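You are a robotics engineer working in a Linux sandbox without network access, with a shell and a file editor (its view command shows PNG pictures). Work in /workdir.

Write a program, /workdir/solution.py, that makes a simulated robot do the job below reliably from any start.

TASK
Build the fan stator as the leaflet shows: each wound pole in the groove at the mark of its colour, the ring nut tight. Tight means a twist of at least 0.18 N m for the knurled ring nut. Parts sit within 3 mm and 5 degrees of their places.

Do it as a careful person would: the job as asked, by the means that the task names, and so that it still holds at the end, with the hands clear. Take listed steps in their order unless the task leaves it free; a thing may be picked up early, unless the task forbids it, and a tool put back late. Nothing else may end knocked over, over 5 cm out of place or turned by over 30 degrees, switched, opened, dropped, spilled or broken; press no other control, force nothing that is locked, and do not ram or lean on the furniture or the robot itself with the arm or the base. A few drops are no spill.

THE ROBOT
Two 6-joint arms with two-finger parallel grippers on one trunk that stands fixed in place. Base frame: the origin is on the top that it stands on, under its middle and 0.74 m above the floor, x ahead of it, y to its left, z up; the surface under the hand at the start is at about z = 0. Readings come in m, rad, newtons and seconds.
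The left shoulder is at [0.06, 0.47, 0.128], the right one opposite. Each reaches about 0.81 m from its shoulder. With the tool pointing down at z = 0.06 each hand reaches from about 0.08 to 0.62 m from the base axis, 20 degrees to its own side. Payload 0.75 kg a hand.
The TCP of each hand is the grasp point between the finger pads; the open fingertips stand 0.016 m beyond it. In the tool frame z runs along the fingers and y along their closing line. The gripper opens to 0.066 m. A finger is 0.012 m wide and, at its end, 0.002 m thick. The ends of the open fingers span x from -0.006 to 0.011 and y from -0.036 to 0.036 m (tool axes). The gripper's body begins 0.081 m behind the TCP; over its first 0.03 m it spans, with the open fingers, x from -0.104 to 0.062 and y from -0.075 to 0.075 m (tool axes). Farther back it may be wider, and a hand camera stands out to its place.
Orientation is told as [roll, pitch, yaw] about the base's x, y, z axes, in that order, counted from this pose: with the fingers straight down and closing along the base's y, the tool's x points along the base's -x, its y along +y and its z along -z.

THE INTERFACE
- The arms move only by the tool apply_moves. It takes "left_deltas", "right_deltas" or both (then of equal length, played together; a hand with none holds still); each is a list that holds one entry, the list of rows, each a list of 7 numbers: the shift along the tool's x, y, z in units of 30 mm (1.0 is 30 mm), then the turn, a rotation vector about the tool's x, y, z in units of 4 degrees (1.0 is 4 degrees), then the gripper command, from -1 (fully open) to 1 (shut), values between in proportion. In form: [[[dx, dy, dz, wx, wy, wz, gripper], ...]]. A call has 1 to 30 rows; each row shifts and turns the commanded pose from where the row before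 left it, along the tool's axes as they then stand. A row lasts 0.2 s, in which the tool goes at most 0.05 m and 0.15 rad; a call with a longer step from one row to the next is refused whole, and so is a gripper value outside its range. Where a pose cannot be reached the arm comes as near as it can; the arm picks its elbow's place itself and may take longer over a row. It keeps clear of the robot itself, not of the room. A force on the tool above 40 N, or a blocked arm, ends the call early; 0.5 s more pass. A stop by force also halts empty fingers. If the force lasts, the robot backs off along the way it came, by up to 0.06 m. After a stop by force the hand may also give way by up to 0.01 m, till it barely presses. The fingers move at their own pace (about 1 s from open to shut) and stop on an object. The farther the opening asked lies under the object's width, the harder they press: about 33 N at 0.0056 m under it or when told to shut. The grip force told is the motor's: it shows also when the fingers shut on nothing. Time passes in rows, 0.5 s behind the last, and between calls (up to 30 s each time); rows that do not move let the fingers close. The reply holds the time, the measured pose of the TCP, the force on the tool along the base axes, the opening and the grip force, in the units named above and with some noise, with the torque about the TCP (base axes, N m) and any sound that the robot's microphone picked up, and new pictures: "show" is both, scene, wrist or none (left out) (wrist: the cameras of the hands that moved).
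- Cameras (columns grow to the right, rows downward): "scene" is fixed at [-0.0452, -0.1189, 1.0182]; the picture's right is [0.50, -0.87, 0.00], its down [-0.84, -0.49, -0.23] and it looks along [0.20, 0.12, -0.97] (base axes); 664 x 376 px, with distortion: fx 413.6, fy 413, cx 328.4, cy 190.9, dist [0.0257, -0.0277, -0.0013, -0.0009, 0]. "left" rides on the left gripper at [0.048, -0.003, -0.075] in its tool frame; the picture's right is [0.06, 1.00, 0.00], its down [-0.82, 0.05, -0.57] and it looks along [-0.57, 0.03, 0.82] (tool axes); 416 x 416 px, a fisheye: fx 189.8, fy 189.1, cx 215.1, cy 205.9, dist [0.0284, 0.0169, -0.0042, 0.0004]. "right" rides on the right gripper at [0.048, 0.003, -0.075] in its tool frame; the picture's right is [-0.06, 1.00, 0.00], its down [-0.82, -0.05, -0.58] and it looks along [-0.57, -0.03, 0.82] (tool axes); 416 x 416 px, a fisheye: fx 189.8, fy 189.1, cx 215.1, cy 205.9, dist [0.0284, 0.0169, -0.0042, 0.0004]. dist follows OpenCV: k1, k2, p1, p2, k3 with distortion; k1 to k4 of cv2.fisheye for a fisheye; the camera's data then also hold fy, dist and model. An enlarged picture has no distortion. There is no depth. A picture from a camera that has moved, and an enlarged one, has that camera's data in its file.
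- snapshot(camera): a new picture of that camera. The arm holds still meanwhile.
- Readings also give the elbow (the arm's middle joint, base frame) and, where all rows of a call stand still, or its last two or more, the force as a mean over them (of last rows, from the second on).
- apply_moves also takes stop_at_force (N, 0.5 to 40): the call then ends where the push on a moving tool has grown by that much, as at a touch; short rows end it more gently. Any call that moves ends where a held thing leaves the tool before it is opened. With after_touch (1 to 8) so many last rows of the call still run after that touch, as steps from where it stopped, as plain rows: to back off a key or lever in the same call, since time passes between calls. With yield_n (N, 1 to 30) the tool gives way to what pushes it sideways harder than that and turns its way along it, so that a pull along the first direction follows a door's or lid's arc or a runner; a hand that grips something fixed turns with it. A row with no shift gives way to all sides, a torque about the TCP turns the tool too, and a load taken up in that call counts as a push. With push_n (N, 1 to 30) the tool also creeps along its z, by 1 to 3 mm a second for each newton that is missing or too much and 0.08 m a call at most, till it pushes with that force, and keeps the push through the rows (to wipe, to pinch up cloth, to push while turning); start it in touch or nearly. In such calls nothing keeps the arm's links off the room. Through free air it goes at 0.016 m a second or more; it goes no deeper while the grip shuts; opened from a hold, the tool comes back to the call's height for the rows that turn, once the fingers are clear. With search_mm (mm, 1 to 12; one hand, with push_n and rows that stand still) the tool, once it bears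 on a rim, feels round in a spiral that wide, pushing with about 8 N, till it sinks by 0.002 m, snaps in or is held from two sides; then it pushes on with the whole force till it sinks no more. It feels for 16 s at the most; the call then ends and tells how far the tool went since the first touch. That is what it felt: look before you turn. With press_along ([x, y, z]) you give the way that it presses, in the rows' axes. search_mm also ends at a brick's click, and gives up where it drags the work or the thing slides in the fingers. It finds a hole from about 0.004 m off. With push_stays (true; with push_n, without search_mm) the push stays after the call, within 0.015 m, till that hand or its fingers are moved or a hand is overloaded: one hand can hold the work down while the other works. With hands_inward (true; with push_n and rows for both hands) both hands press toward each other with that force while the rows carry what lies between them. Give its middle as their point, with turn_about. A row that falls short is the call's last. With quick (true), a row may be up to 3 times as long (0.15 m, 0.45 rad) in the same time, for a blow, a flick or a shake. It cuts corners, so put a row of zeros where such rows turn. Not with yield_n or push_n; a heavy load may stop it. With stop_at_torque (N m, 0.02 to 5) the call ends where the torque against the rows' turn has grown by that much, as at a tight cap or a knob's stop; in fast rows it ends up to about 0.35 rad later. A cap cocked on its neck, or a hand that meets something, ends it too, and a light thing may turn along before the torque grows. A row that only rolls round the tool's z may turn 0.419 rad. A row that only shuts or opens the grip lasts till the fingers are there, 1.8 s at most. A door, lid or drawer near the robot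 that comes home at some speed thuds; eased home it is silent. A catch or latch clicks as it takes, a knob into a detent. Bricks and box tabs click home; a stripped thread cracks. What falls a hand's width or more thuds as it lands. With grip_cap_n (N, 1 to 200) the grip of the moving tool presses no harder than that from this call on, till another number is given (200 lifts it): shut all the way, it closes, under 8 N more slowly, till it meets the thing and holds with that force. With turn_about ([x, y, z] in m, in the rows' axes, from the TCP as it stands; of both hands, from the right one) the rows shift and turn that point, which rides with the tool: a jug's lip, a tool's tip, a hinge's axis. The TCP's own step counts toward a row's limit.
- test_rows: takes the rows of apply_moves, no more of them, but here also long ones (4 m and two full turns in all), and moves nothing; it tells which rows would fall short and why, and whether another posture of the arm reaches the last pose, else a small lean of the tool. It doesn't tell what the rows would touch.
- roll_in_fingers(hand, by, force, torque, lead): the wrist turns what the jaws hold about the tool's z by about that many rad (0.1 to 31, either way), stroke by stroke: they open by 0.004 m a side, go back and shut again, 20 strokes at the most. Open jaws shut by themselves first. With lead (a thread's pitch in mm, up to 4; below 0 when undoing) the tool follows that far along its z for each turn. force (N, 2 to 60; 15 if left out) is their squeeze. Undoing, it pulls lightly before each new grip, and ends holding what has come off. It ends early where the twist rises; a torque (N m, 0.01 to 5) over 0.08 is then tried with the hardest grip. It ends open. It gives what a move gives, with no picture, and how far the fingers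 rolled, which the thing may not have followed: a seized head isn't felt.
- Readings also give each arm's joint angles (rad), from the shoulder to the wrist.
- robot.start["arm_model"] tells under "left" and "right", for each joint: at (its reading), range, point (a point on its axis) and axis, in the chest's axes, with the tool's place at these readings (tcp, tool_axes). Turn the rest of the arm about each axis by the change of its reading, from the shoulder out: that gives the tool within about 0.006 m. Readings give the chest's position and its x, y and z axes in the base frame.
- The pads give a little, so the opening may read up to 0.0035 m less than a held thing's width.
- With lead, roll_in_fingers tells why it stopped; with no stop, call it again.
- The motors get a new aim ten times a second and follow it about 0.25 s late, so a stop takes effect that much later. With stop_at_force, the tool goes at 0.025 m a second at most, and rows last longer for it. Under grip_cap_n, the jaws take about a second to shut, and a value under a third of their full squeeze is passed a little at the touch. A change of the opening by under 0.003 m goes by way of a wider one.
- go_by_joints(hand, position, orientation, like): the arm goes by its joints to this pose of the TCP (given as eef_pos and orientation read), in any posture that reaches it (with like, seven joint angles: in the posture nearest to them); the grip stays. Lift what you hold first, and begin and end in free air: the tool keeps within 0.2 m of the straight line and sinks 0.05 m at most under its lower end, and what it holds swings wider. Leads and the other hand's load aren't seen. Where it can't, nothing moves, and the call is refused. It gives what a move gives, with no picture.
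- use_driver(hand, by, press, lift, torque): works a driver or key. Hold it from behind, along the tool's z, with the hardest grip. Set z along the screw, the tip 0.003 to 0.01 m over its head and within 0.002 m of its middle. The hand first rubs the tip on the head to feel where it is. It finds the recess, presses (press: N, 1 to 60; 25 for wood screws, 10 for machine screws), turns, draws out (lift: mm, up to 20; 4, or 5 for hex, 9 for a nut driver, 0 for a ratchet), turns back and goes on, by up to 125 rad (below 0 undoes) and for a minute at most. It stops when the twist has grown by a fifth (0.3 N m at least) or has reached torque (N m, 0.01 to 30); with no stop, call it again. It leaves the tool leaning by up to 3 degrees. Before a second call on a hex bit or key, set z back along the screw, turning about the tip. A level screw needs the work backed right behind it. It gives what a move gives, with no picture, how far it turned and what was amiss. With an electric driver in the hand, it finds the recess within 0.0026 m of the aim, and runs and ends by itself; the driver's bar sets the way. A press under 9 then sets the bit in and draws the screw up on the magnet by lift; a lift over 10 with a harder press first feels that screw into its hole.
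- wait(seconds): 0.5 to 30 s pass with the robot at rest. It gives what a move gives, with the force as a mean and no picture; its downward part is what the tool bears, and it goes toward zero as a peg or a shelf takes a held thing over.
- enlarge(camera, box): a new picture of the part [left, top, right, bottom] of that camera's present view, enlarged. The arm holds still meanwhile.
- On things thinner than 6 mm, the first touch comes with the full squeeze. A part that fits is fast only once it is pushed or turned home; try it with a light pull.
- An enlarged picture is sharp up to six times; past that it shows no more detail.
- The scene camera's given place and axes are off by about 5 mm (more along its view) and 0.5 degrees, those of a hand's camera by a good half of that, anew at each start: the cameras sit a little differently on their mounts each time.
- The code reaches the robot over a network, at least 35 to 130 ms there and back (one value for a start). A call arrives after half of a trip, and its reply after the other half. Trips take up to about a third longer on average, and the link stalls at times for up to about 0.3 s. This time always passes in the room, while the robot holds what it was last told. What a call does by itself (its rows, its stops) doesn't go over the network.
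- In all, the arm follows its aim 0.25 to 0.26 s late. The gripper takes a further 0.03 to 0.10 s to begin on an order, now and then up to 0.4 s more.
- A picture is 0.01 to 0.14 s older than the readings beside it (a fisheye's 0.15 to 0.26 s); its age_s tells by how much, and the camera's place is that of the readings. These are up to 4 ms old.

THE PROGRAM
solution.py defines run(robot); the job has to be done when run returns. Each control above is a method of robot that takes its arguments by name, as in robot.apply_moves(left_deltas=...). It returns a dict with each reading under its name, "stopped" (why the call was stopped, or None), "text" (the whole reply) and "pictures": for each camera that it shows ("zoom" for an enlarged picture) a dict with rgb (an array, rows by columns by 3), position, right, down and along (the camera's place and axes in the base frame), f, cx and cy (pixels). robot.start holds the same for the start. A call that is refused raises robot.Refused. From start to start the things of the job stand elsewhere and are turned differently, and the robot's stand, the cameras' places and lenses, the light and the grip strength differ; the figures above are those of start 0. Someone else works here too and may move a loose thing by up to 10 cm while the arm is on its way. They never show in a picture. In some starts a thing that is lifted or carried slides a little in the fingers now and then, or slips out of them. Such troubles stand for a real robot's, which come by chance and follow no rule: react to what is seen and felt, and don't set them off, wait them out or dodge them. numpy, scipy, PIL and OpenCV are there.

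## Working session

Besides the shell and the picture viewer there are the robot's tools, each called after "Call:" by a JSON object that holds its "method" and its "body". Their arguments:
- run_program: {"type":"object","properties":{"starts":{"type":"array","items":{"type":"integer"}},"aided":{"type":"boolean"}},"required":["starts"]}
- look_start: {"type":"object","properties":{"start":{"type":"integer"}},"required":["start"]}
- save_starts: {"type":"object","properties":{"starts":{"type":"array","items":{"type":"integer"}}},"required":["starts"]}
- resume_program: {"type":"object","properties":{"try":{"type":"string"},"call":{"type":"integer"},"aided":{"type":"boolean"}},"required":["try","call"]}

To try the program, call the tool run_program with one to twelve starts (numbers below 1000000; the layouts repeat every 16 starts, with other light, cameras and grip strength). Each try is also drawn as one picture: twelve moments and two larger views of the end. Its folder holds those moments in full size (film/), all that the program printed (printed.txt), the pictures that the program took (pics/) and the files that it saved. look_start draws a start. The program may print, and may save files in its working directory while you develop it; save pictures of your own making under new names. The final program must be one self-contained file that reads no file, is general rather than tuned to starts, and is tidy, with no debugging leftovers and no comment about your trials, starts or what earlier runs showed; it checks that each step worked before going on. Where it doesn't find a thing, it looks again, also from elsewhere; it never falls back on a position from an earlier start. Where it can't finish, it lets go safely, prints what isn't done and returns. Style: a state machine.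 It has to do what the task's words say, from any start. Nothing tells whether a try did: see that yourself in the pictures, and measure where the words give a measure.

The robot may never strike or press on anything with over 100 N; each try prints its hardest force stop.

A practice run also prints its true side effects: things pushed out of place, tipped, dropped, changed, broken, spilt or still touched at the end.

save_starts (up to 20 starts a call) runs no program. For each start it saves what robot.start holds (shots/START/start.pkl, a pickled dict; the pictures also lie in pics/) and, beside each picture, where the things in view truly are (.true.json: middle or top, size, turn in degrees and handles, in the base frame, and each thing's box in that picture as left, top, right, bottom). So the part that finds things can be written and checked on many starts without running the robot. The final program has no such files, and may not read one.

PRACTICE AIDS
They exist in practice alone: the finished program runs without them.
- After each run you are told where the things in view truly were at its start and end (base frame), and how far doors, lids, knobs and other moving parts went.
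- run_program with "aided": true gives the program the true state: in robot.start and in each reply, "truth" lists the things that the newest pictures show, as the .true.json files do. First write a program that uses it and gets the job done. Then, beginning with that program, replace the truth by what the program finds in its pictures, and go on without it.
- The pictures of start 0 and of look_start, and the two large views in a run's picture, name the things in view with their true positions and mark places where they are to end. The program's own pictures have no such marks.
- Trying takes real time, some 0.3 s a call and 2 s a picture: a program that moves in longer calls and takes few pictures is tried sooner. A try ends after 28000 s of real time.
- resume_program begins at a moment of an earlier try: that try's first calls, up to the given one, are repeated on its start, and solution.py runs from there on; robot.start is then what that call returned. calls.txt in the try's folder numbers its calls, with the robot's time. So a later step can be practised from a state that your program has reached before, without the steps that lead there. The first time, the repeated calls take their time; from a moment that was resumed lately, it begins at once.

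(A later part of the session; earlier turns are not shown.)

Call:
{"method": "run_program", "body": {"starts": [100,101,102,103,104,105,106,107,108,109,110,111], "aided": false}}

```text
start 100: the program ran to its end; ended at 967 s after 605 calls; force stops 0; side effects: none; picture: runs/069_start100/film.png
truly, at the start (base frame, m): red wound pole middle [0.326, 0.213, 0.031], turned 179.0 degrees; yellow wound pole middle [0.107, 0.282, 0.023], turned 120.0 degrees; blue wound pole middle [0.257, -0.236, 0.031], turned -64.0 degrees; red wound pole middle [0.272, 0.073, 0.018], turned 20.0 degrees; yellow wound pole middle [0.036, -0.177, 0.023], turned -98.0 degrees; blue wound pole middle [0.322, 0.279, 0.031], turned -175.0 degrees; red wound pole middle [0.171, -0.133, 0.012], turned -136.0 degrees; yellow wound pole middle [0.33, 0.148, 0.031], turned -174.0 degrees; blue wound pole middle [0.096, 0.065, 0.023], turned -71.0 degrees; connection ring middle [0.319, -0.165, 0.013], turned -123.0 degrees; knurled ring nut middle [0.299, -0.31, 0.015], turned -29.0 degrees; stator hub stand middle [0.27, -0.01, 0.034], turned -90.0 degrees; stator leaflet middle [0.524, 0.01, 0.133], turned -92.0 degrees; ring board middle [0.28, -0.235, 0.004], turned -95.0 degrees; pole board middle [0.282, 0.211, 0.004], turned -87.0 degrees; grease tin middle [0.66, -0.51, 0.03], turned -78.0 degrees
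truly, at the end (base frame, m): red wound pole middle [0.29, 0.025, 0.041], turned 60.0 degrees; yellow wound pole middle [0.263, 0.028, 0.041], turned 100.0 degrees; blue wound pole middle [0.24, 0.016, 0.041], turned 139.0 degrees; red wound pole middle [0.289, -0.044, 0.041], turned -60.0 degrees; yellow wound pole middle [0.308, -0.024, 0.041], turned -20.0 degrees; blue wound pole middle [0.308, 0.003, 0.041], turned 19.0 degrees; red wound pole middle [0.23, -0.01, 0.041], turned 180.0 degrees; yellow wound pole middle [0.239, -0.036, 0.041], turned -140.0 degrees; blue wound pole middle [0.263, -0.049, 0.041], turned -101.0 degrees; connection ring middle [0.269, -0.011, 0.048], turned 176.0 degrees; knurled ring nut middle [0.27, -0.01, 0.059], turned 137.0 degrees; ring board middle [0.28, -0.235, 0.004], turned -95.0 degrees; pole board middle [0.282, 0.211, 0.004], turned -87.0 degrees; varnish tin middle [0.64, 0.52, 0.06], turned -78.0 degrees; flux tin middle [0.59, -0.59, 0.018], turned -78.0 degrees; grease tin middle [0.66, -0.51, 0.03], turned -78.0 degrees
The stator is built, and the ring nut is tight with 0.29 N m.

start 101: the program ran to its end; ended at 896 s after 537 calls; force stops 0; side effects: none; picture: runs/069_start101/film.png
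truly, at the start (base frame, m): red wound pole middle [0.296, 0.339, 0.031], turned -87.0 degrees; yellow wound pole middle [0.252, 0.42, 0.031], turned -170.0 degrees; blue wound pole middle [0.099, -0.153, 0.023], turned 31.0 degrees; red wound pole middle [0.123, 0.179, 0.023], turned -46.0 degrees; yellow wound pole middle [0.125, -0.265, 0.023], turned 151.0 degrees; blue wound pole middle [0.355, 0.451, 0.012], turned -174.0 degrees; red wound pole middle [0.151, -0.013, 0.023], turned 110.0 degrees; yellow wound pole middle [0.309, 0.248, 0.031], turned 173.0 degrees; blue wound pole middle [0.237, 0.327, 0.031], turned 171.0 degrees; connection ring middle [0.256, -0.029, 0.013], turned -75.0 degrees; knurled ring nut middle [0.287, -0.186, 0.015], turned -1.0 degrees; ring board middle [0.264, -0.128, 0.004], turned -86.0 degrees; stator leaflet middle [0.53, 0.076, 0.133], turned -81.0 degrees; stator hub stand middle [0.27, 0.09, 0.034], turned -90.0 degrees; pole board middle [0.276, 0.32, 0.004], turned -100.0 degrees
truly, at the end (base frame, m): red wound pole middle [0.29, 0.125, 0.041], turned 58.0 degrees; yellow wound pole middle [0.263, 0.13, 0.041], turned 100.0 degrees; blue wound pole middle [0.262, 0.052, 0.041], turned -100.0 degrees; red wound pole middle [0.23, 0.091, 0.041], turned -180.0 degrees; yellow wound pole middle [0.239, 0.066, 0.041], turned -141.0 degrees; blue wound pole middle [0.239, 0.116, 0.041], turned 140.0 degrees; red wound pole middle [0.289, 0.057, 0.041], turned -60.0 degrees; yellow wound pole middle [0.307, 0.077, 0.041], turned -21.0 degrees; blue wound pole middle [0.307, 0.104, 0.041], turned 19.0 degrees; connection ring middle [0.269, 0.09, 0.048], turned -14.0 degrees; knurled ring nut middle [0.269, 0.091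, 0.059], turned 105.0 degrees; pole board middle [0.276, 0.32, 0.004], turned -100.0 degrees; flux tin middle [0.59, -0.49, 0.018], turned -78.0 degrees; ring board middle [0.264, -0.128, 0.004], turned -86.0 degrees; grease tin middle [0.66, -0.41, 0.03], turned -78.0 degrees; varnish tin middle [0.64, 0.62, 0.06], turned -78.0 degrees
The stator is built, and the ring nut is tight with 0.33 N m.

start 102: the program ran to its end; ended at 926 s after 572 calls; force stops 0; side effects: none; picture: runs/069_start102/film.png
truly, at the start (base frame, m): red wound pole middle [0.348, 0.205, 0.031], turned 26.0 degrees; yellow wound pole middle [0.231, 0.294, 0.031], turned 125.0 degrees; blue wound pole middle [0.276, -0.26, 0.031], turned 74.0 degrees; red wound pole middle [0.161, 0.085, 0.023], turned -86.0 degrees; yellow wound pole middle [0.163, -0.271, 0.023], turned -85.0 degrees; blue wound pole middle [0.406, 0.267, 0.023], turned 24.0 degrees; red wound pole middle [0.215, -0.138, 0.031], turned 171.0 degrees; yellow wound pole middle [0.292, 0.109, 0.031], turned -51.0 degrees; blue wound pole middle [0.231, 0.205, 0.031], turned -179.0 degrees; connection ring middle [0.317, -0.149, 0.013], turned -144.0 degrees; knurled ring nut middle [0.355, -0.255, 0.015], turned 41.0 degrees; stator leaflet middle [0.5, -0.01, 0.133], turned -90.0 degrees; stator hub stand middle [0.27, -0.01, 0.034], turned -90.0 degrees; pole board middle [0.27, 0.205, 0.004], turned -90.0 degrees; ring board middle [0.281, -0.222, 0.004], turned -75.0 degrees; grease tin middle [0.66, -0.51, 0.03], turned -78.0 degrees
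truly, at the end (base frame, m): red wound pole middle [0.29, 0.024, 0.041], turned 60.0 degrees; yellow wound pole middle [0.263, 0.029, 0.041], turned 100.0 degrees; blue wound pole middle [0.24, 0.016, 0.041], turned 139.0 degrees; red wound pole middle [0.23, -0.01, 0.041], turned 180.0 degrees; yellow wound pole middle [0.308, -0.024, 0.041], turned -20.0 degrees; blue wound pole middle [0.263, -0.049, 0.041], turned -100.0 degrees; red wound pole middle [0.29, -0.045, 0.041], turned -60.0 degrees; yellow wound pole middle [0.239, -0.036, 0.041], turned -140.0 degrees; blue wound pole middle [0.307, 0.003, 0.041], turned 19.0 degrees; connection ring middle [0.27, -0.011, 0.048], turned -174.0 degrees; knurled ring nut middle [0.27, -0.01, 0.059], turned -75.0 degrees; ring board middle [0.281, -0.222, 0.004], turned -75.0 degrees; pole board middle [0.27, 0.205, 0.004], turned -90.0 degrees; varnish tin middle [0.64, 0.52, 0.06], turned -78.0 degrees; flux tin middle [0.59, -0.59, 0.018], turned -78.0 degrees; grease tin middle [0.66, -0.51, 0.03], turned -78.0 degrees
An arm was held up: stopped in row 10 (right hand): the held thing left the tool; the commanded pose is now the measured one
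The yellow pole has slipped out of the fingers.
The stator is built, and the ring nut is tight with 0.34 N m.

start 103: the program ran to its end; ended at 915 s after 572 calls; force stops 0; side effects: none; picture: runs/069_start103/film.png
truly, at the start (base frame, m): red wound pole middle [0.314, 0.228, 0.031], turned 169.0 degrees; yellow wound pole middle [0.161, 0.328, 0.012], turned -121.0 degrees; blue wound pole middle [0.214, -0.23, 0.031], turned 108.0 degrees; red wound pole middle [0.21, 0.21, 0.031], turned -70.0 degrees; yellow wound pole middle [0.229, -0.398, 0.019], turned 167.0 degrees; blue wound pole middle [0.273, 0.35, 0.026], turned -114.0 degrees; yellow wound pole middle [0.272, 0.166, 0.031], turned 141.0 degrees; blue wound pole middle [0.098, 0.213, 0.023], turned -35.0 degrees; connection ring middle [0.321, -0.186, 0.013], turned 40.0 degrees; knurled ring nut middle [0.311, -0.269, 0.015], turned -87.0 degrees; stator hub stand middle [0.27, -0.01, 0.034], turned -90.0 degrees; stator leaflet middle [0.491, -0.005, 0.133], turned -90.0 degrees; ring board middle [0.276, -0.255, 0.004], turned -87.0 degrees; pole board middle [0.269, 0.233, 0.004], turned -97.0 degrees; grease tin middle [0.66, -0.51, 0.03], turned -78.0 degrees; flux tin middle [0.59, -0.59, 0.018], turned -78.0 degrees
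truly, at the end (base frame, m): red wound pole middle [0.29, 0.022, 0.041], turned 60.0 degrees; yellow wound pole middle [0.239, -0.037, 0.041], turned -141.0 degrees; blue wound pole middle [0.262, -0.05, 0.041], turned -100.0 degrees; red wound pole middle [0.23, -0.011, 0.041], turned 179.0 degrees; yellow wound pole middle [0.307, -0.025, 0.041], turned -19.0 degrees; blue wound pole middle [0.306, 0.002, 0.041], turned 20.0 degrees; red wound pole middle [0.29, -0.046, 0.041], turned -60.0 degrees; yellow wound pole middle [0.263, 0.027, 0.041], turned 100.0 degrees; blue wound pole middle [0.239, 0.014, 0.041], turned 140.0 degrees; connection ring middle [0.27, -0.011, 0.048], turned 159.0 degrees; knurled ring nut middle [0.27, -0.012, 0.059], turned -46.0 degrees; ring board middle [0.276, -0.255, 0.004], turned -87.0 degrees; pole board middle [0.269, 0.233, 0.004], turned -97.0 degrees; flux tin middle [0.59, -0.59, 0.018], turned -78.0 degrees; varnish tin middle [0.64, 0.52, 0.06], turned -78.0 degrees; grease tin middle [0.66, -0.51, 0.03], turned -78.0 degrees
The stator is built, and the ring nut is tight with 0.32 N m.

start 104: the program ran to its end; ended at 1423 s after 846 calls; force stops 0; side effects: none; picture: runs/069_start104/film.png
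truly, at the start (base frame, m): red wound pole middle [0.272, 0.265, 0.031], turned -175.0 degrees; yellow wound pole middle [-0.016, 0.282, 0.023], turned 72.0 degrees; blue wound pole middle [0.153, -0.16, 0.031], turned 34.0 degrees; red wound pole middle [0.112, 0.193, 0.019], turned -56.0 degrees; yellow wound pole middle [0.219, -0.313, 0.023], turned -30.0 degrees; blue wound pole middle [0.23, 0.353, 0.031], turned 77.0 degrees; red wound pole middle [0.203, -0.072, 0.031], turned -9.0 degrees; yellow wound pole middle [0.262, 0.167, 0.031], turned 105.0 degrees; blue wound pole middle [0.21, 0.253, 0.031], turned -90.0 degrees; connection ring middle [0.275, -0.107, 0.013], turned 1.0 degrees; knurled ring nut middle [0.263, -0.175, 0.015], turned 13.0 degrees; stator leaflet middle [0.469, 0.048, 0.133], turned -97.0 degrees; stator hub stand middle [0.22, 0.04, 0.034], turned -90.0 degrees; ring board middle [0.231, -0.158, 0.004], turned -88.0 degrees; pole board middle [0.228, 0.258, 0.004], turned -81.0 degrees
truly, at the end (base frame, m): red wound pole middle [0.239, 0.007, 0.041], turned -60.0 degrees; yellow wound pole middle [0.213, 0.081, 0.041], turned 100.0 degrees; blue wound pole middle [0.189, 0.067, 0.041], turned 140.0 degrees; red wound pole middle [0.24, 0.076, 0.041], turned 60.0 degrees; yellow wound pole middle [0.256, 0.028, 0.041], turned -19.0 degrees; blue wound pole middle [0.212, 0.003, 0.041], turned -100.0 degrees; red wound pole middle [0.18, 0.042, 0.041], turned 180.0 degrees; yellow wound pole middle [0.189, 0.016, 0.041], turned -139.0 degrees; blue wound pole middle [0.257, 0.055, 0.041], turned 20.0 degrees; connection ring middle [0.22, 0.042, 0.048], turned 142.0 degrees; knurled ring nut middle [0.219, 0.041, 0.059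], turned -166.0 degrees; pole board middle [0.228, 0.258, 0.004], turned -81.0 degrees; flux tin middle [0.54, -0.54, 0.018], turned -78.0 degrees; grease tin middle [0.61, -0.46, 0.03], turned -78.0 degrees; varnish tin middle [0.59, 0.57, 0.06], turned -78.0 degrees; ring board middle [0.231, -0.158, 0.004], turned -88.0 degrees
An arm was held up: stopped in row 12 (right hand): the held thing left the tool; the commanded pose is now the measured one
The blue pole has slipped out of the fingers.
The thread has not caught the ring nut.
An arm was held up: stopped in row 7 (left hand): the held thing left the tool; the commanded pose is now the measured one
The ring nut has slipped out of the fingers.
The thread has not caught the ring nut.
The stator is built, and the ring nut is tight with 0.33 N m.

start 105: the program ran to its end; ended at 1258 s after 711 calls; force stops 0; side effects: none; picture: runs/069_start105/film.png
truly, at the start (base frame, m): red wound pole middle [0.283, 0.34, 0.031], turned -109.0 degrees; yellow wound pole middle [0.25, 0.477, 0.023], turned 169.0 degrees; blue wound pole middle [0.105, -0.121, 0.012], turned -61.0 degrees; red wound pole middle [0.172, 0.236, 0.031], turned 175.0 degrees; yellow wound pole middle [0.025, -0.12, 0.023], turned 122.0 degrees; blue wound pole middle [0.375, 0.353, 0.023], turned 147.0 degrees; red wound pole middle [0.202, -0.027, 0.031], turned -69.0 degrees; yellow wound pole middle [0.223, 0.175, 0.025], turned -100.0 degrees; blue wound pole middle [0.171, 0.303, 0.031], turned -179.0 degrees; connection ring middle [0.294, -0.097, 0.013], turned -52.0 degrees; knurled ring nut middle [0.274, -0.205, 0.015], turned 23.0 degrees; stator leaflet middle [0.48, 0.088, 0.133], turned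 -86.0 degrees; ring board middle [0.234, -0.122, 0.004], turned -92.0 degrees; pole board middle [0.211, 0.303, 0.004], turned -90.0 degrees; stator hub stand middle [0.22, 0.09, 0.034], turned -90.0 degrees
truly, at the end (base frame, m): red wound pole middle [0.181, 0.09, 0.041], turned -179.0 degrees; yellow wound pole middle [0.213, 0.129, 0.041], turned 100.0 degrees; blue wound pole middle [0.19, 0.115, 0.041], turned 140.0 degrees; red wound pole middle [0.24, 0.125, 0.041], turned 60.0 degrees; yellow wound pole middle [0.189, 0.065, 0.041], turned -140.0 degrees; blue wound pole middle [0.257, 0.104, 0.041], turned 20.0 degrees; red wound pole middle [0.24, 0.055, 0.041], turned -60.0 degrees; yellow wound pole middle [0.257, 0.076, 0.041], turned -20.0 degrees; blue wound pole middle [0.213, 0.052, 0.041], turned -100.0 degrees; connection ring middle [0.22, 0.091, 0.048], turned 94.0 degrees; knurled ring nut middle [0.22, 0.09, 0.059], turned -63.0 degrees; pole board middle [0.211, 0.303, 0.004], turned -90.0 degrees; flux tin middle [0.54, -0.49, 0.018], turned -78.0 degrees; grease tin middle [0.61, -0.41, 0.03], turned -78.0 degrees; varnish tin middle [0.59, 0.62, 0.06], turned -78.0 degrees; ring board middle [0.234, -0.122, 0.004], turned -92.0 degrees
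An arm was held up: stopped in row 8 (left hand): the held thing left the tool; the commanded pose is now the measured one
The yellow pole has slipped out of the fingers.
An arm was held up: stopped in row 11 (right hand): the held thing left the tool; the commanded pose is now the measured one
The connection ring has slipped out of the fingers.
The stator is built, and the ring nut is tight with 0.30 N m.

start 106: the program ran to its end; ended at 887 s after 575 calls; force stops 0; side effects: none; picture: runs/069_start106/film.png
truly, at the start (base frame, m): red wound pole middle [0.276, 0.279, 0.031], turned 162.0 degrees; yellow wound pole middle [0.222, 0.386, 0.031], turned -58.0 degrees; blue wound pole middle [0.113, -0.138, 0.023], turned -97.0 degrees; red wound pole middle [0.194, 0.23, 0.031], turned 82.0 degrees; yellow wound pole middle [0.223, -0.134, 0.031], turned -71.0 degrees; blue wound pole middle [0.411, 0.377, 0.023], turned -102.0 degrees; red wound pole middle [0.165, 0.065, 0.023], turned -87.0 degrees; yellow wound pole middle [0.243, 0.208, 0.031], turned 92.0 degrees; blue wound pole middle [0.221, 0.289, 0.031], turned 175.0 degrees; connection ring middle [0.261, -0.058, 0.013], turned 83.0 degrees; knurled ring nut middle [0.328, -0.176, 0.015], turned -175.0 degrees; ring board middle [0.282, -0.13, 0.004], turned -95.0 degrees; stator leaflet middle [0.51, 0.088, 0.133], turned -87.0 degrees; pole board middle [0.26, 0.285, 0.004], turned -96.0 degrees; stator hub stand middle [0.27, 0.09, 0.034], turned -90.0 degrees
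truly, at the end (base frame, m): red wound pole middle [0.29, 0.124, 0.041], turned 60.0 degrees; yellow wound pole middle [0.263, 0.13, 0.041], turned 100.0 degrees; blue wound pole middle [0.263, 0.052, 0.041], turned -100.0 degrees; red wound pole middle [0.23, 0.09, 0.041], turned -180.0 degrees; yellow wound pole middle [0.239, 0.065, 0.041], turned -140.0 degrees; blue wound pole middle [0.308, 0.104, 0.041], turned 19.0 degrees; red wound pole middle [0.289, 0.056, 0.041], turned -61.0 degrees; yellow wound pole middle [0.307, 0.077, 0.041], turned -20.0 degrees; blue wound pole middle [0.24, 0.116, 0.041], turned 141.0 degrees; connection ring middle [0.269, 0.091, 0.048], turned -131.0 degrees; knurled ring nut middle [0.27, 0.09, 0.059], turned -20.0 degrees; pole board middle [0.26, 0.285, 0.004], turned -96.0 degrees; flux tin middle [0.59, -0.49, 0.018], turned -78.0 degrees; ring board middle [0.282, -0.13, 0.004], turned -95.0 degrees; grease tin middle [0.66, -0.41, 0.03], turned -78.0 degrees; stator hub stand middle [0.27, 0.09, 0.034], turned -90.0 degrees
The stator is built, and the ring nut is tight with 0.30 N m.

start 107: the program ran to its end; ended at 896 s after 585 calls; force stops 0; side effects: none; picture: runs/069_start107/film.png
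truly, at the start (base frame, m): red wound pole middle [0.303, 0.258, 0.031], turned -78.0 degrees; yellow wound pole middle [0.149, 0.341, 0.031], turned -2.0 degrees; blue wound pole middle [0.162, -0.176, 0.031], turned -174.0 degrees; red wound pole middle [0.22, 0.136, 0.013], turned -131.0 degrees; yellow wound pole middle [0.004, -0.178, 0.023], turned 112.0 degrees; blue wound pole middle [0.268, 0.332, 0.031], turned -172.0 degrees; red wound pole middle [0.04, -0.109, 0.023], turned 63.0 degrees; yellow wound pole middle [0.275, 0.175, 0.031], turned 56.0 degrees; blue wound pole middle [0.222, 0.277, 0.031], turned 1.0 degrees; connection ring middle [0.285, -0.118, 0.013], turned 73.0 degrees; knurled ring nut middle [0.219, -0.331, 0.007], turned 90.0 degrees; stator leaflet middle [0.443, 0.02, 0.133], turned -91.0 degrees; stator hub stand middle [0.22, 0.04, 0.034], turned -90.0 degrees; ring board middle [0.226, -0.165, 0.004], turned -89.0 degrees; pole board middle [0.23, 0.262, 0.004], turned -84.0 degrees; grease tin middle [0.61, -0.46, 0.03], turned -78.0 degrees
truly, at the end (base frame, m): red wound pole middle [0.24, 0.074, 0.041], turned 59.0 degrees; yellow wound pole middle [0.213, 0.079, 0.041], turned 100.0 degrees; blue wound pole middle [0.19, 0.066, 0.041], turned 139.0 degrees; red wound pole middle [0.24, 0.005, 0.041], turned -60.0 degrees; yellow wound pole middle [0.257, 0.026, 0.041], turned -21.0 degrees; blue wound pole middle [0.258, 0.053, 0.041], turned 19.0 degrees; red wound pole middle [0.181, 0.04, 0.041], turned 180.0 degrees; yellow wound pole middle [0.19, 0.015, 0.041], turned -140.0 degrees; blue wound pole middle [0.213, 0.001, 0.041], turned -100.0 degrees; connection ring middle [0.221, 0.04, 0.048], turned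 -76.0 degrees; knurled ring nut middle [0.22, 0.04, 0.059], turned -31.0 degrees; pole board middle [0.23, 0.262, 0.004], turned -84.0 degrees; flux tin middle [0.54, -0.54, 0.018], turned -78.0 degrees; grease tin middle [0.61, -0.46, 0.03], turned -78.0 degrees; ring board middle [0.226, -0.165, 0.004], turned -89.0 degrees; stator leaflet middle [0.443, 0.02, 0.133], turned -91.0 degrees
The stator is built, and the ring nut is tight with 0.28 N m.

start 108: the program ran to its end; ended at 835 s after 545 calls; force stops 0; side effects: none; picture: runs/069_start108/film.png
truly, at the start (base frame, m): red wound pole middle [0.292, 0.216, 0.031], turned -49.0 degrees; yellow wound pole middle [0.048, 0.176, 0.023], turned 39.0 degrees; blue wound pole middle [0.224, -0.191, 0.031], turned -162.0 degrees; red wound pole middle [0.138, 0.149, 0.023], turned -125.0 degrees; yellow wound pole middle [0.361, -0.352, 0.023], turned 131.0 degrees; blue wound pole middle [0.331, 0.29, 0.031], turned -31.0 degrees; red wound pole middle [0.111, -0.111, 0.023], turned -30.0 degrees; yellow wound pole middle [0.289, 0.106, 0.031], turned 76.0 degrees; blue wound pole middle [0.129, 0.214, 0.023], turned 0.0 degrees; connection ring middle [0.33, -0.148, 0.013], turned -65.0 degrees; knurled ring nut middle [0.314, -0.234, 0.015], turned 130.0 degrees; stator hub stand middle [0.27, -0.01, 0.034], turned -90.0 degrees; stator leaflet middle [0.526, 0.008, 0.133], turned -101.0 degrees; pole board middle [0.27, 0.205, 0.004], turned -90.0 degrees; ring board middle [0.271, -0.207, 0.004], turned -88.0 degrees; flux tin middle [0.59, -0.59, 0.018], turned -78.0 degrees
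truly, at the end (base frame, m): red wound pole middle [0.29, 0.024, 0.041], turned 59.0 degrees; yellow wound pole middle [0.24, -0.036, 0.041], turned -139.0 degrees; blue wound pole middle [0.263, -0.049, 0.041], turned -100.0 degrees; red wound pole middle [0.231, -0.01, 0.041], turned 180.0 degrees; yellow wound pole middle [0.307, -0.024, 0.041], turned -20.0 degrees; blue wound pole middle [0.307, 0.003, 0.041], turned 20.0 degrees; red wound pole middle [0.29, -0.045, 0.041], turned -60.0 degrees; yellow wound pole middle [0.263, 0.029, 0.041], turned 100.0 degrees; blue wound pole middle [0.24, 0.015, 0.041], turned 140.0 degrees; connection ring middle [0.27, -0.01, 0.048], turned -101.0 degrees; knurled ring nut middle [0.27, -0.01, 0.059], turned -49.0 degrees; pole board middle [0.27, 0.205, 0.004], turned -90.0 degrees; ring board middle [0.271, -0.207, 0.004], turned -88.0 degrees; flux tin middle [0.59, -0.59, 0.018], turned -78.0 degrees; varnish tin middle [0.64, 0.52, 0.06], turned -78.0 degrees; grease tin middle [0.66, -0.51, 0.03], turned -78.0 degrees
An arm was held up: stopped in row 10 (right hand): the held thing left the tool; the commanded pose is now the measured one
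The blue pole has slipped out of the fingers.
The stator is built, and the ring nut is tight with 0.32 N m.

start 109: the program ran to its end; ended at 1241 s after 752 calls; force stops 0; side effects: none; picture: runs/069_start109/film.png
truly, at the start (base frame, m): red wound pole middle [0.345, 0.172, 0.031], turned -105.0 degrees; yellow wound pole middle [0.194, 0.26, 0.031], turned -30.0 degrees; blue wound pole middle [0.271, -0.336, 0.031], turned -6.0 degrees; red wound pole middle [0.176, 0.079, 0.012], turned -65.0 degrees; yellow wound pole middle [0.1, -0.325, 0.023], turned -131.0 degrees; blue wound pole middle [0.3, 0.315, 0.023], turned 124.0 degrees; red wound pole middle [0.201, -0.231, 0.031], turned 54.0 degrees; yellow wound pole middle [0.344, 0.102, 0.031], turned -84.0 degrees; blue wound pole middle [0.121, 0.141, 0.023], turned -129.0 degrees; connection ring middle [0.327, -0.243, 0.013], turned -19.0 degrees; knurled ring nut middle [0.355, -0.396, 0.012], turned 92.0 degrees; ring board middle [0.28, -0.298, 0.004], turned -84.0 degrees; pole board middle [0.288, 0.179, 0.004], turned -83.0 degrees; varnish tin middle [0.64, 0.47, 0.06], turned -78.0 degrees; flux tin middle [0.59, -0.64, 0.018], turned -78.0 degrees; grease tin middle [0.66, -0.56, 0.03], turned -78.0 degrees
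truly, at the end (base frame, m): red wound pole middle [0.29, -0.025, 0.041], turned 60.0 degrees; yellow wound pole middle [0.307, -0.073, 0.041], turned -20.0 degrees; blue wound pole middle [0.307, -0.046, 0.041], turned 20.0 degrees; red wound pole middle [0.231, -0.059, 0.041], turned 179.0 degrees; yellow wound pole middle [0.263, -0.021, 0.041], turned 100.0 degrees; blue wound pole middle [0.24, -0.034, 0.041], turned 140.0 degrees; red wound pole middle [0.29, -0.095, 0.041], turned -60.0 degrees; yellow wound pole middle [0.239, -0.086, 0.041], turned -140.0 degrees; blue wound pole middle [0.263, -0.099, 0.041], turned -100.0 degrees; connection ring middle [0.27, -0.06, 0.048], turned 4.0 degrees; knurled ring nut middle [0.27, -0.06, 0.059], turned 58.0 degrees; ring board middle [0.28, -0.298, 0.004], turned -84.0 degrees; pole board middle [0.288, 0.179, 0.004], turned -83.0 degrees; flux tin middle [0.59, -0.64, 0.018], turned -78.0 degrees; grease tin middle [0.66, -0.56, 0.03], turned -78.0 degrees; stator hub stand middle [0.27, -0.06, 0.034], turned -90.0 degrees
The left arm has no room to unfold and stays where it is.
The stator is built, and the ring nut is tight with 0.29 N m.

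start 110: the program ran to its end; ended at 1296 s after 788 calls; force stops 0; side effects: none; picture: runs/069_start110/film.png
truly, at the start (base frame, m): red wound pole middle [0.242, 0.151, 0.031], turned -75.0 degrees; yellow wound pole middle [0.081, 0.319, 0.023], turned -37.0 degrees; blue wound pole middle [0.086, -0.277, 0.019], turned 87.0 degrees; red wound pole middle [0.158, 0.107, 0.031], turned -140.0 degrees; yellow wound pole middle [0.196, -0.3, 0.031], turned 98.0 degrees; blue wound pole middle [0.373, 0.318, 0.023], turned -12.0 degrees; red wound pole middle [0.064, -0.167, 0.023], turned 31.0 degrees; yellow wound pole middle [0.262, 0.067, 0.031], turned 75.0 degrees; blue wound pole middle [0.03, 0.182, 0.023], turned -118.0 degrees; connection ring middle [0.245, -0.229, 0.013], turned -74.0 degrees; knurled ring nut middle [0.257, -0.303, 0.015], turned 82.0 degrees; flux tin middle [0.54, -0.64, 0.018], turned -78.0 degrees; varnish tin middle [0.59, 0.47, 0.06], turned -78.0 degrees; grease tin middle [0.61, -0.56, 0.03], turned -78.0 degrees; ring board middle [0.22, -0.275, 0.004], turned -90.0 degrees; pole board middle [0.239, 0.155, 0.004], turned -99.0 degrees
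truly, at the end (base frame, m): red wound pole middle [0.239, -0.094, 0.041], turned -60.0 degrees; yellow wound pole middle [0.189, -0.085, 0.041], turned -141.0 degrees; blue wound pole middle [0.258, -0.046, 0.041], turned 21.0 degrees; red wound pole middle [0.18, -0.06, 0.041], turned -180.0 degrees; yellow wound pole middle [0.257, -0.074, 0.041], turned -19.0 degrees; blue wound pole middle [0.213, -0.099, 0.041], turned -100.0 degrees; red wound pole middle [0.24, -0.026, 0.041], turned 61.0 degrees; yellow wound pole middle [0.213, -0.021, 0.041], turned 99.0 degrees; blue wound pole middle [0.189, -0.034, 0.041], turned 140.0 degrees; connection ring middle [0.22, -0.061, 0.048], turned 12.0 degrees; knurled ring nut middle [0.22, -0.06, 0.059], turned -104.0 degrees; ring board middle [0.22, -0.275, 0.004], turned -90.0 degrees; grease tin middle [0.61, -0.56, 0.03], turned -78.0 degrees; varnish tin middle [0.59, 0.47, 0.06], turned -78.0 degrees; flux tin middle [0.54, -0.64, 0.018], turned -78.0 degrees; pole board middle [0.239, 0.155, 0.004], turned -99.0 degrees
The left arm has no room to unfold and stays where it is.
An arm was held up: out of reach
The stator is built, and the ring nut is tight with 0.27 N m.

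start 111: the program ran to its end; ended at 786 s after 528 calls; force stops 0; side effects: none; picture: runs/069_start111/film.png
truly, at the start (base frame, m): red wound pole middle [0.359, 0.193, 0.026], turned -172.0 degrees; yellow wound pole middle [0.302, 0.311, 0.031], turned -88.0 degrees; blue wound pole middle [0.13, -0.217, 0.023], turned -26.0 degrees; red wound pole middle [0.223, 0.145, 0.031], turned -15.0 degrees; yellow wound pole middle [0.197, -0.247, 0.031], turned -79.0 degrees; blue wound pole middle [0.476, 0.28, 0.023], turned -43.0 degrees; red wound pole middle [0.191, -0.131, 0.031], turned -70.0 degrees; yellow wound pole middle [0.291, 0.117, 0.031], turned 31.0 degrees; blue wound pole middle [0.227, 0.273, 0.031], turned 18.0 degrees; connection ring middle [0.33, -0.184, 0.013], turned 55.0 degrees; knurled ring nut middle [0.323, -0.304, 0.015], turned 168.0 degrees; stator leaflet middle [0.538, -0.014, 0.133], turned -98.0 degrees; stator hub stand middle [0.27, -0.01, 0.034], turned -90.0 degrees; ring board middle [0.277, -0.21, 0.004], turned -87.0 degrees; pole board middle [0.264, 0.221, 0.004], turned -111.0 degrees
truly, at the end (base frame, m): red wound pole middle [0.23, -0.01, 0.041], turned 180.0 degrees; yellow wound pole middle [0.307, -0.024, 0.041], turned -20.0 degrees; blue wound pole middle [0.263, -0.049, 0.041], turned -100.0 degrees; red wound pole middle [0.29, 0.024, 0.041], turned 60.0 degrees; yellow wound pole middle [0.263, 0.029, 0.041], turned 100.0 degrees; blue wound pole middle [0.24, 0.015, 0.041], turned 140.0 degrees; red wound pole middle [0.29, -0.045, 0.041], turned -59.0 degrees; yellow wound pole middle [0.24, -0.036, 0.041], turned -139.0 degrees; blue wound pole middle [0.307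, 0.003, 0.041], turned 20.0 degrees; connection ring middle [0.27, -0.011, 0.048], turned -5.0 degrees; knurled ring nut middle [0.27, -0.01, 0.059], turned -18.0 degrees; pole board middle [0.264, 0.221, 0.004], turned -111.0 degrees; ring board middle [0.277, -0.21, 0.004], turned -87.0 degrees; varnish tin middle [0.64, 0.52, 0.06], turned -78.0 degrees; flux tin middle [0.59, -0.59, 0.018], turned -78.0 degrees; grease tin middle [0.66, -0.51, 0.03], turned -78.0 degrees
An arm was held up: stopped in row 9 (left hand): the held thing left the tool; the commanded pose is now the measured one
The yellow pole has slipped out of the fingers.
The stator is built, and the ring nut is tight with 0.32 N m.
```

```bash
cd /workdir; ls runs/069_start110 runs/069_start110/film; ls runs/069_start104/pics | wc -l
```

```text
runs/069_start110:
calls.txt
film
film.png
pics
printed.txt
solution.py

runs/069_start110/film:
00_0s.png
01_43s.png
02_96s.png
03_140s.png
04_198s.png
05_278s.png
06_447s.png
07_630s.png
08_831s.png
09_971s.png
10_1135s.png
11_1296s.png
766
```

View /workdir/runs/069_start110/film.png

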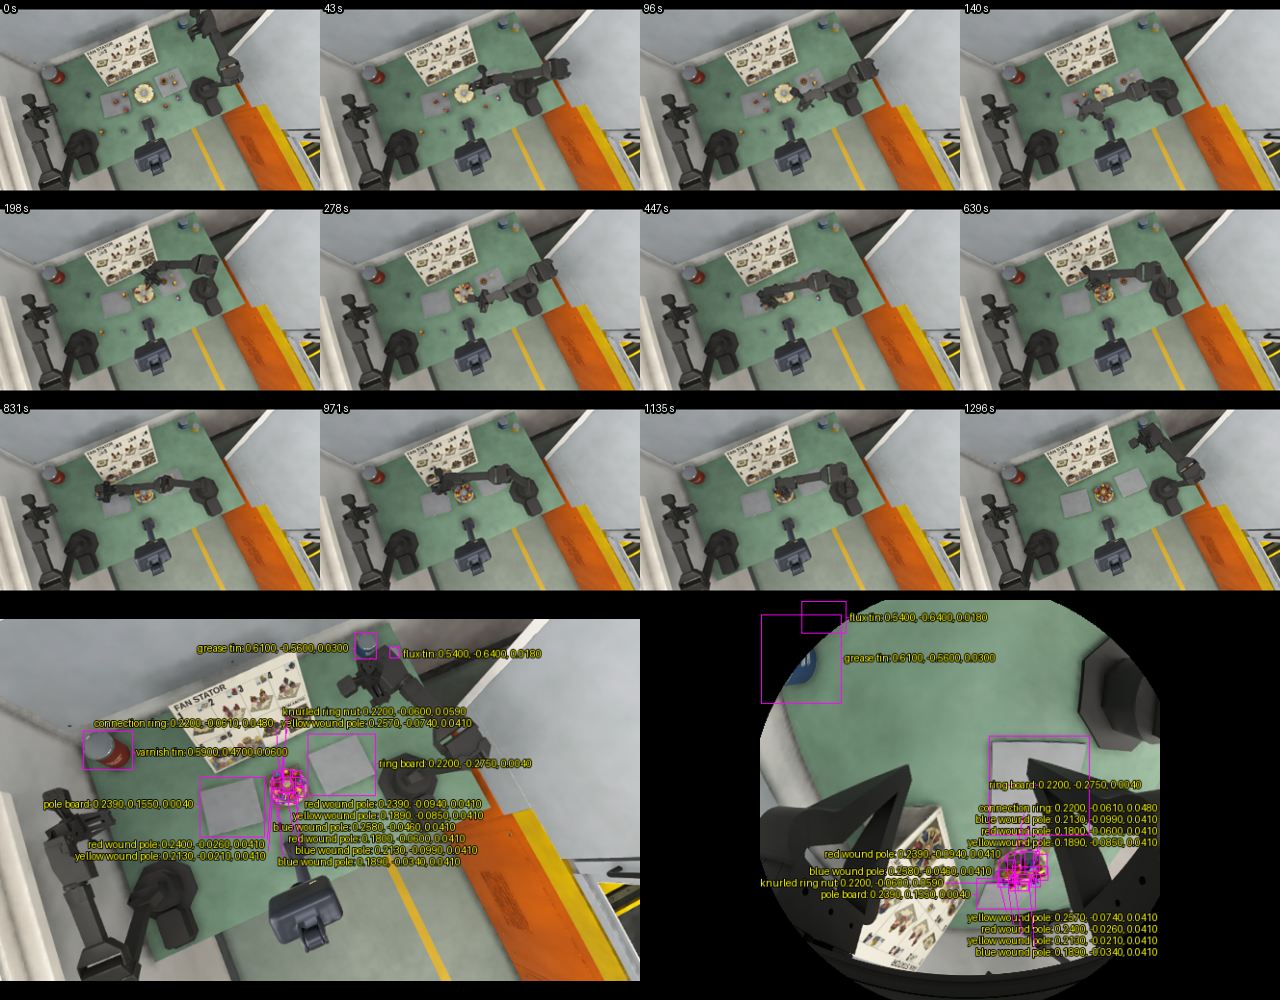

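```bash
cd /workdir && wc -l runs/069_start104/calls.txt && sed -n 560,846p runs/069_start104/calls.txt | cut -c1-150 | awk '{print}' | grep -v "enlarge\|snapshot" | head -170
```

```text
846 runs/069_start104/calls.txt
561 917.5 s apply_moves
564 921.2 s apply_moves
567 925.1 s apply_moves
568 927.3 s apply_moves
569 929.5 s apply_moves
572 933.3 s apply_moves
575 936.5 s apply_moves
576 939.9 s apply_moves
577 940.7 s go_by_joints
580 943.2 s apply_moves
581 944.8 s apply_moves
582 946.1 s apply_moves
583 947.4 s apply_moves
585 950.8 s apply_moves
588 953.5 s apply_moves
589 955.3 s apply_moves
590 956.4 s go_by_joints
591 957.4 s apply_moves
592 959.2 s apply_moves
593 961.5 s apply_moves
596 981.8 s apply_moves
599 986.5 s apply_moves
601 989.0 s apply_moves
602 990.1 s apply_moves
603 992.7 s apply_moves
605 998.5 s apply_moves
608 1001.1 s apply_moves
609 1002.9 s apply_moves
610 1003.8 s go_by_joints
611 1004.8 s apply_moves
612 1006.7 s apply_moves
613 1008.9 s apply_moves
616 1022.5 s apply_moves
619 1028.9 s apply_moves
621 1031.2 s apply_moves
622 1032.4 s apply_moves
623 1035.0 s apply_moves
625 1041.5 s apply_moves
628 1044.2 s apply_moves
629 1046.0 s apply_moves
630 1046.8 s go_by_joints
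631 1047.9 s apply_moves
632 1049.7 s apply_moves
633 1051.7 s apply_moves
636 1057.7 s apply_moves
639 1062.2 s apply_moves
641 1064.7 s apply_moves
642 1066.3 s apply_moves
643 1068.9 s apply_moves
645 1071.3 s apply_moves
646 1072.1 s go_by_joints
647 1073.5 s apply_moves
648 1075.0 s apply_moves
649 1076.2 s apply_moves
652 1083.4 s apply_moves
655 1089.2 s apply_moves
657 1091.7 s apply_moves
658 1093.4 s apply_moves
659 1096.0 s apply_moves
661 1099.2 s apply_moves
664 1103.0 s apply_moves
667 1106.7 s apply_moves
668 1108.9 s apply_moves
669 1111.2 s apply_moves
672 1114.5 s apply_moves
673 1117.9 s apply_moves
674 1118.8 s go_by_joints
677 1121.7 s apply_moves
678 1123.3 s apply_moves
679 1124.6 s apply_moves
680 1125.8 s apply_moves
682 1129.7 s apply_moves
685 1132.5 s apply_moves
686 1134.4 s apply_moves
687 1135.2 s go_by_joints
688 1136.2 s apply_moves
689 1138.0 s apply_moves
690 1140.3 s apply_moves
693 1159.6 s apply_moves
696 1164.6 s apply_moves
698 1167.2 s apply_moves
699 1168.4 s apply_moves
700 1169.6 s apply_moves
701 1172.3 s apply_moves
703 1178.2 s apply_moves
706 1180.9 s apply_moves
707 1182.7 s apply_moves
708 1183.6 s go_by_joints
709 1184.6 s apply_moves
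710 1186.4 s apply_moves
711 1188.5 s apply_moves
715 1204.0 s apply_moves
718 1210.3 s apply_moves
720 1212.5 s apply_moves
721 1213.8 s apply_moves
722 1216.4 s apply_moves
724 1221.3 s apply_moves
727 1224.0 s apply_moves
728 1225.8 s apply_moves
729 1226.6 s go_by_joints
730 1227.7 s apply_moves
731 1229.5 s apply_moves
732 1231.5 s apply_moves
735 1238.9 s apply_moves
738 1243.5 s apply_moves
740 1245.8 s apply_moves
741 1247.0 s apply_moves
742 1249.7 s apply_moves
744 1254.9 s apply_moves
747 1258.6 s apply_moves
750 1262.2 s apply_moves
751 1264.4 s apply_moves
754 1267.5 s apply_moves
755 1270.9 s apply_moves
756 1271.8 s go_by_joints
759 1274.0 s apply_moves
760 1278.4 s apply_moves
761 1279.2 s go_by_joints
762 1280.3 s apply_moves
763 1284.2 s apply_moves
766 1287.0 s apply_moves
767 1288.7 s apply_moves
768 1293.1 s apply_moves
769 1293.9 s go_by_joints
770 1295.0 s apply_moves
771 1298.8 s apply_moves
774 1301.4 s apply_moves
775 1303.2 s apply_moves
776 1309.6 s apply_moves
777 1310.7 s apply_moves
778 1314.5 s apply_moves
781 1317.0 s apply_moves
782 1318.6 s apply_moves
783 1326.6 s apply_moves
784 1327.7 s apply_moves
785 1331.5 s apply_moves
788 1334.2 s apply_moves
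789 1335.4 s apply_moves
790 1336.7 s apply_moves
791 1338.1 s apply_moves
792 1344.5 s apply_moves
793 1345.5 s apply_moves
794 1349.3 s apply_moves
797 1352.1 s apply_moves
798 1353.3 s apply_moves
799 1354.8 s apply_moves
800 1361.2 s apply_moves
801 1362.2 s apply_moves
802 1366.0 s apply_moves
805 1368.6 s apply_moves
806 1369.9 s apply_moves
807 1371.3 s apply_moves
808 1378.7 s apply_moves
809 1382.5 s apply_moves
810 1383.5 s apply_moves
811 1386.7 s apply_moves
814 1389.2 s apply_moves
815 1390.4 s apply_moves
816 1392.0 s apply_moves
817 1396.7 s apply_moves
818 1397.5 s go_by_joints
819 1398.5 s apply_moves
820 1399.8 s apply_moves
821 1400.8 s apply_moves
822 1401.6 s apply_moves
823 1402.4 s apply_moves
824 1403.2 s apply_moves
825 1404.2 s apply_moves
826 1405.0 s apply_moves
827 1405.9 s apply_moves
```

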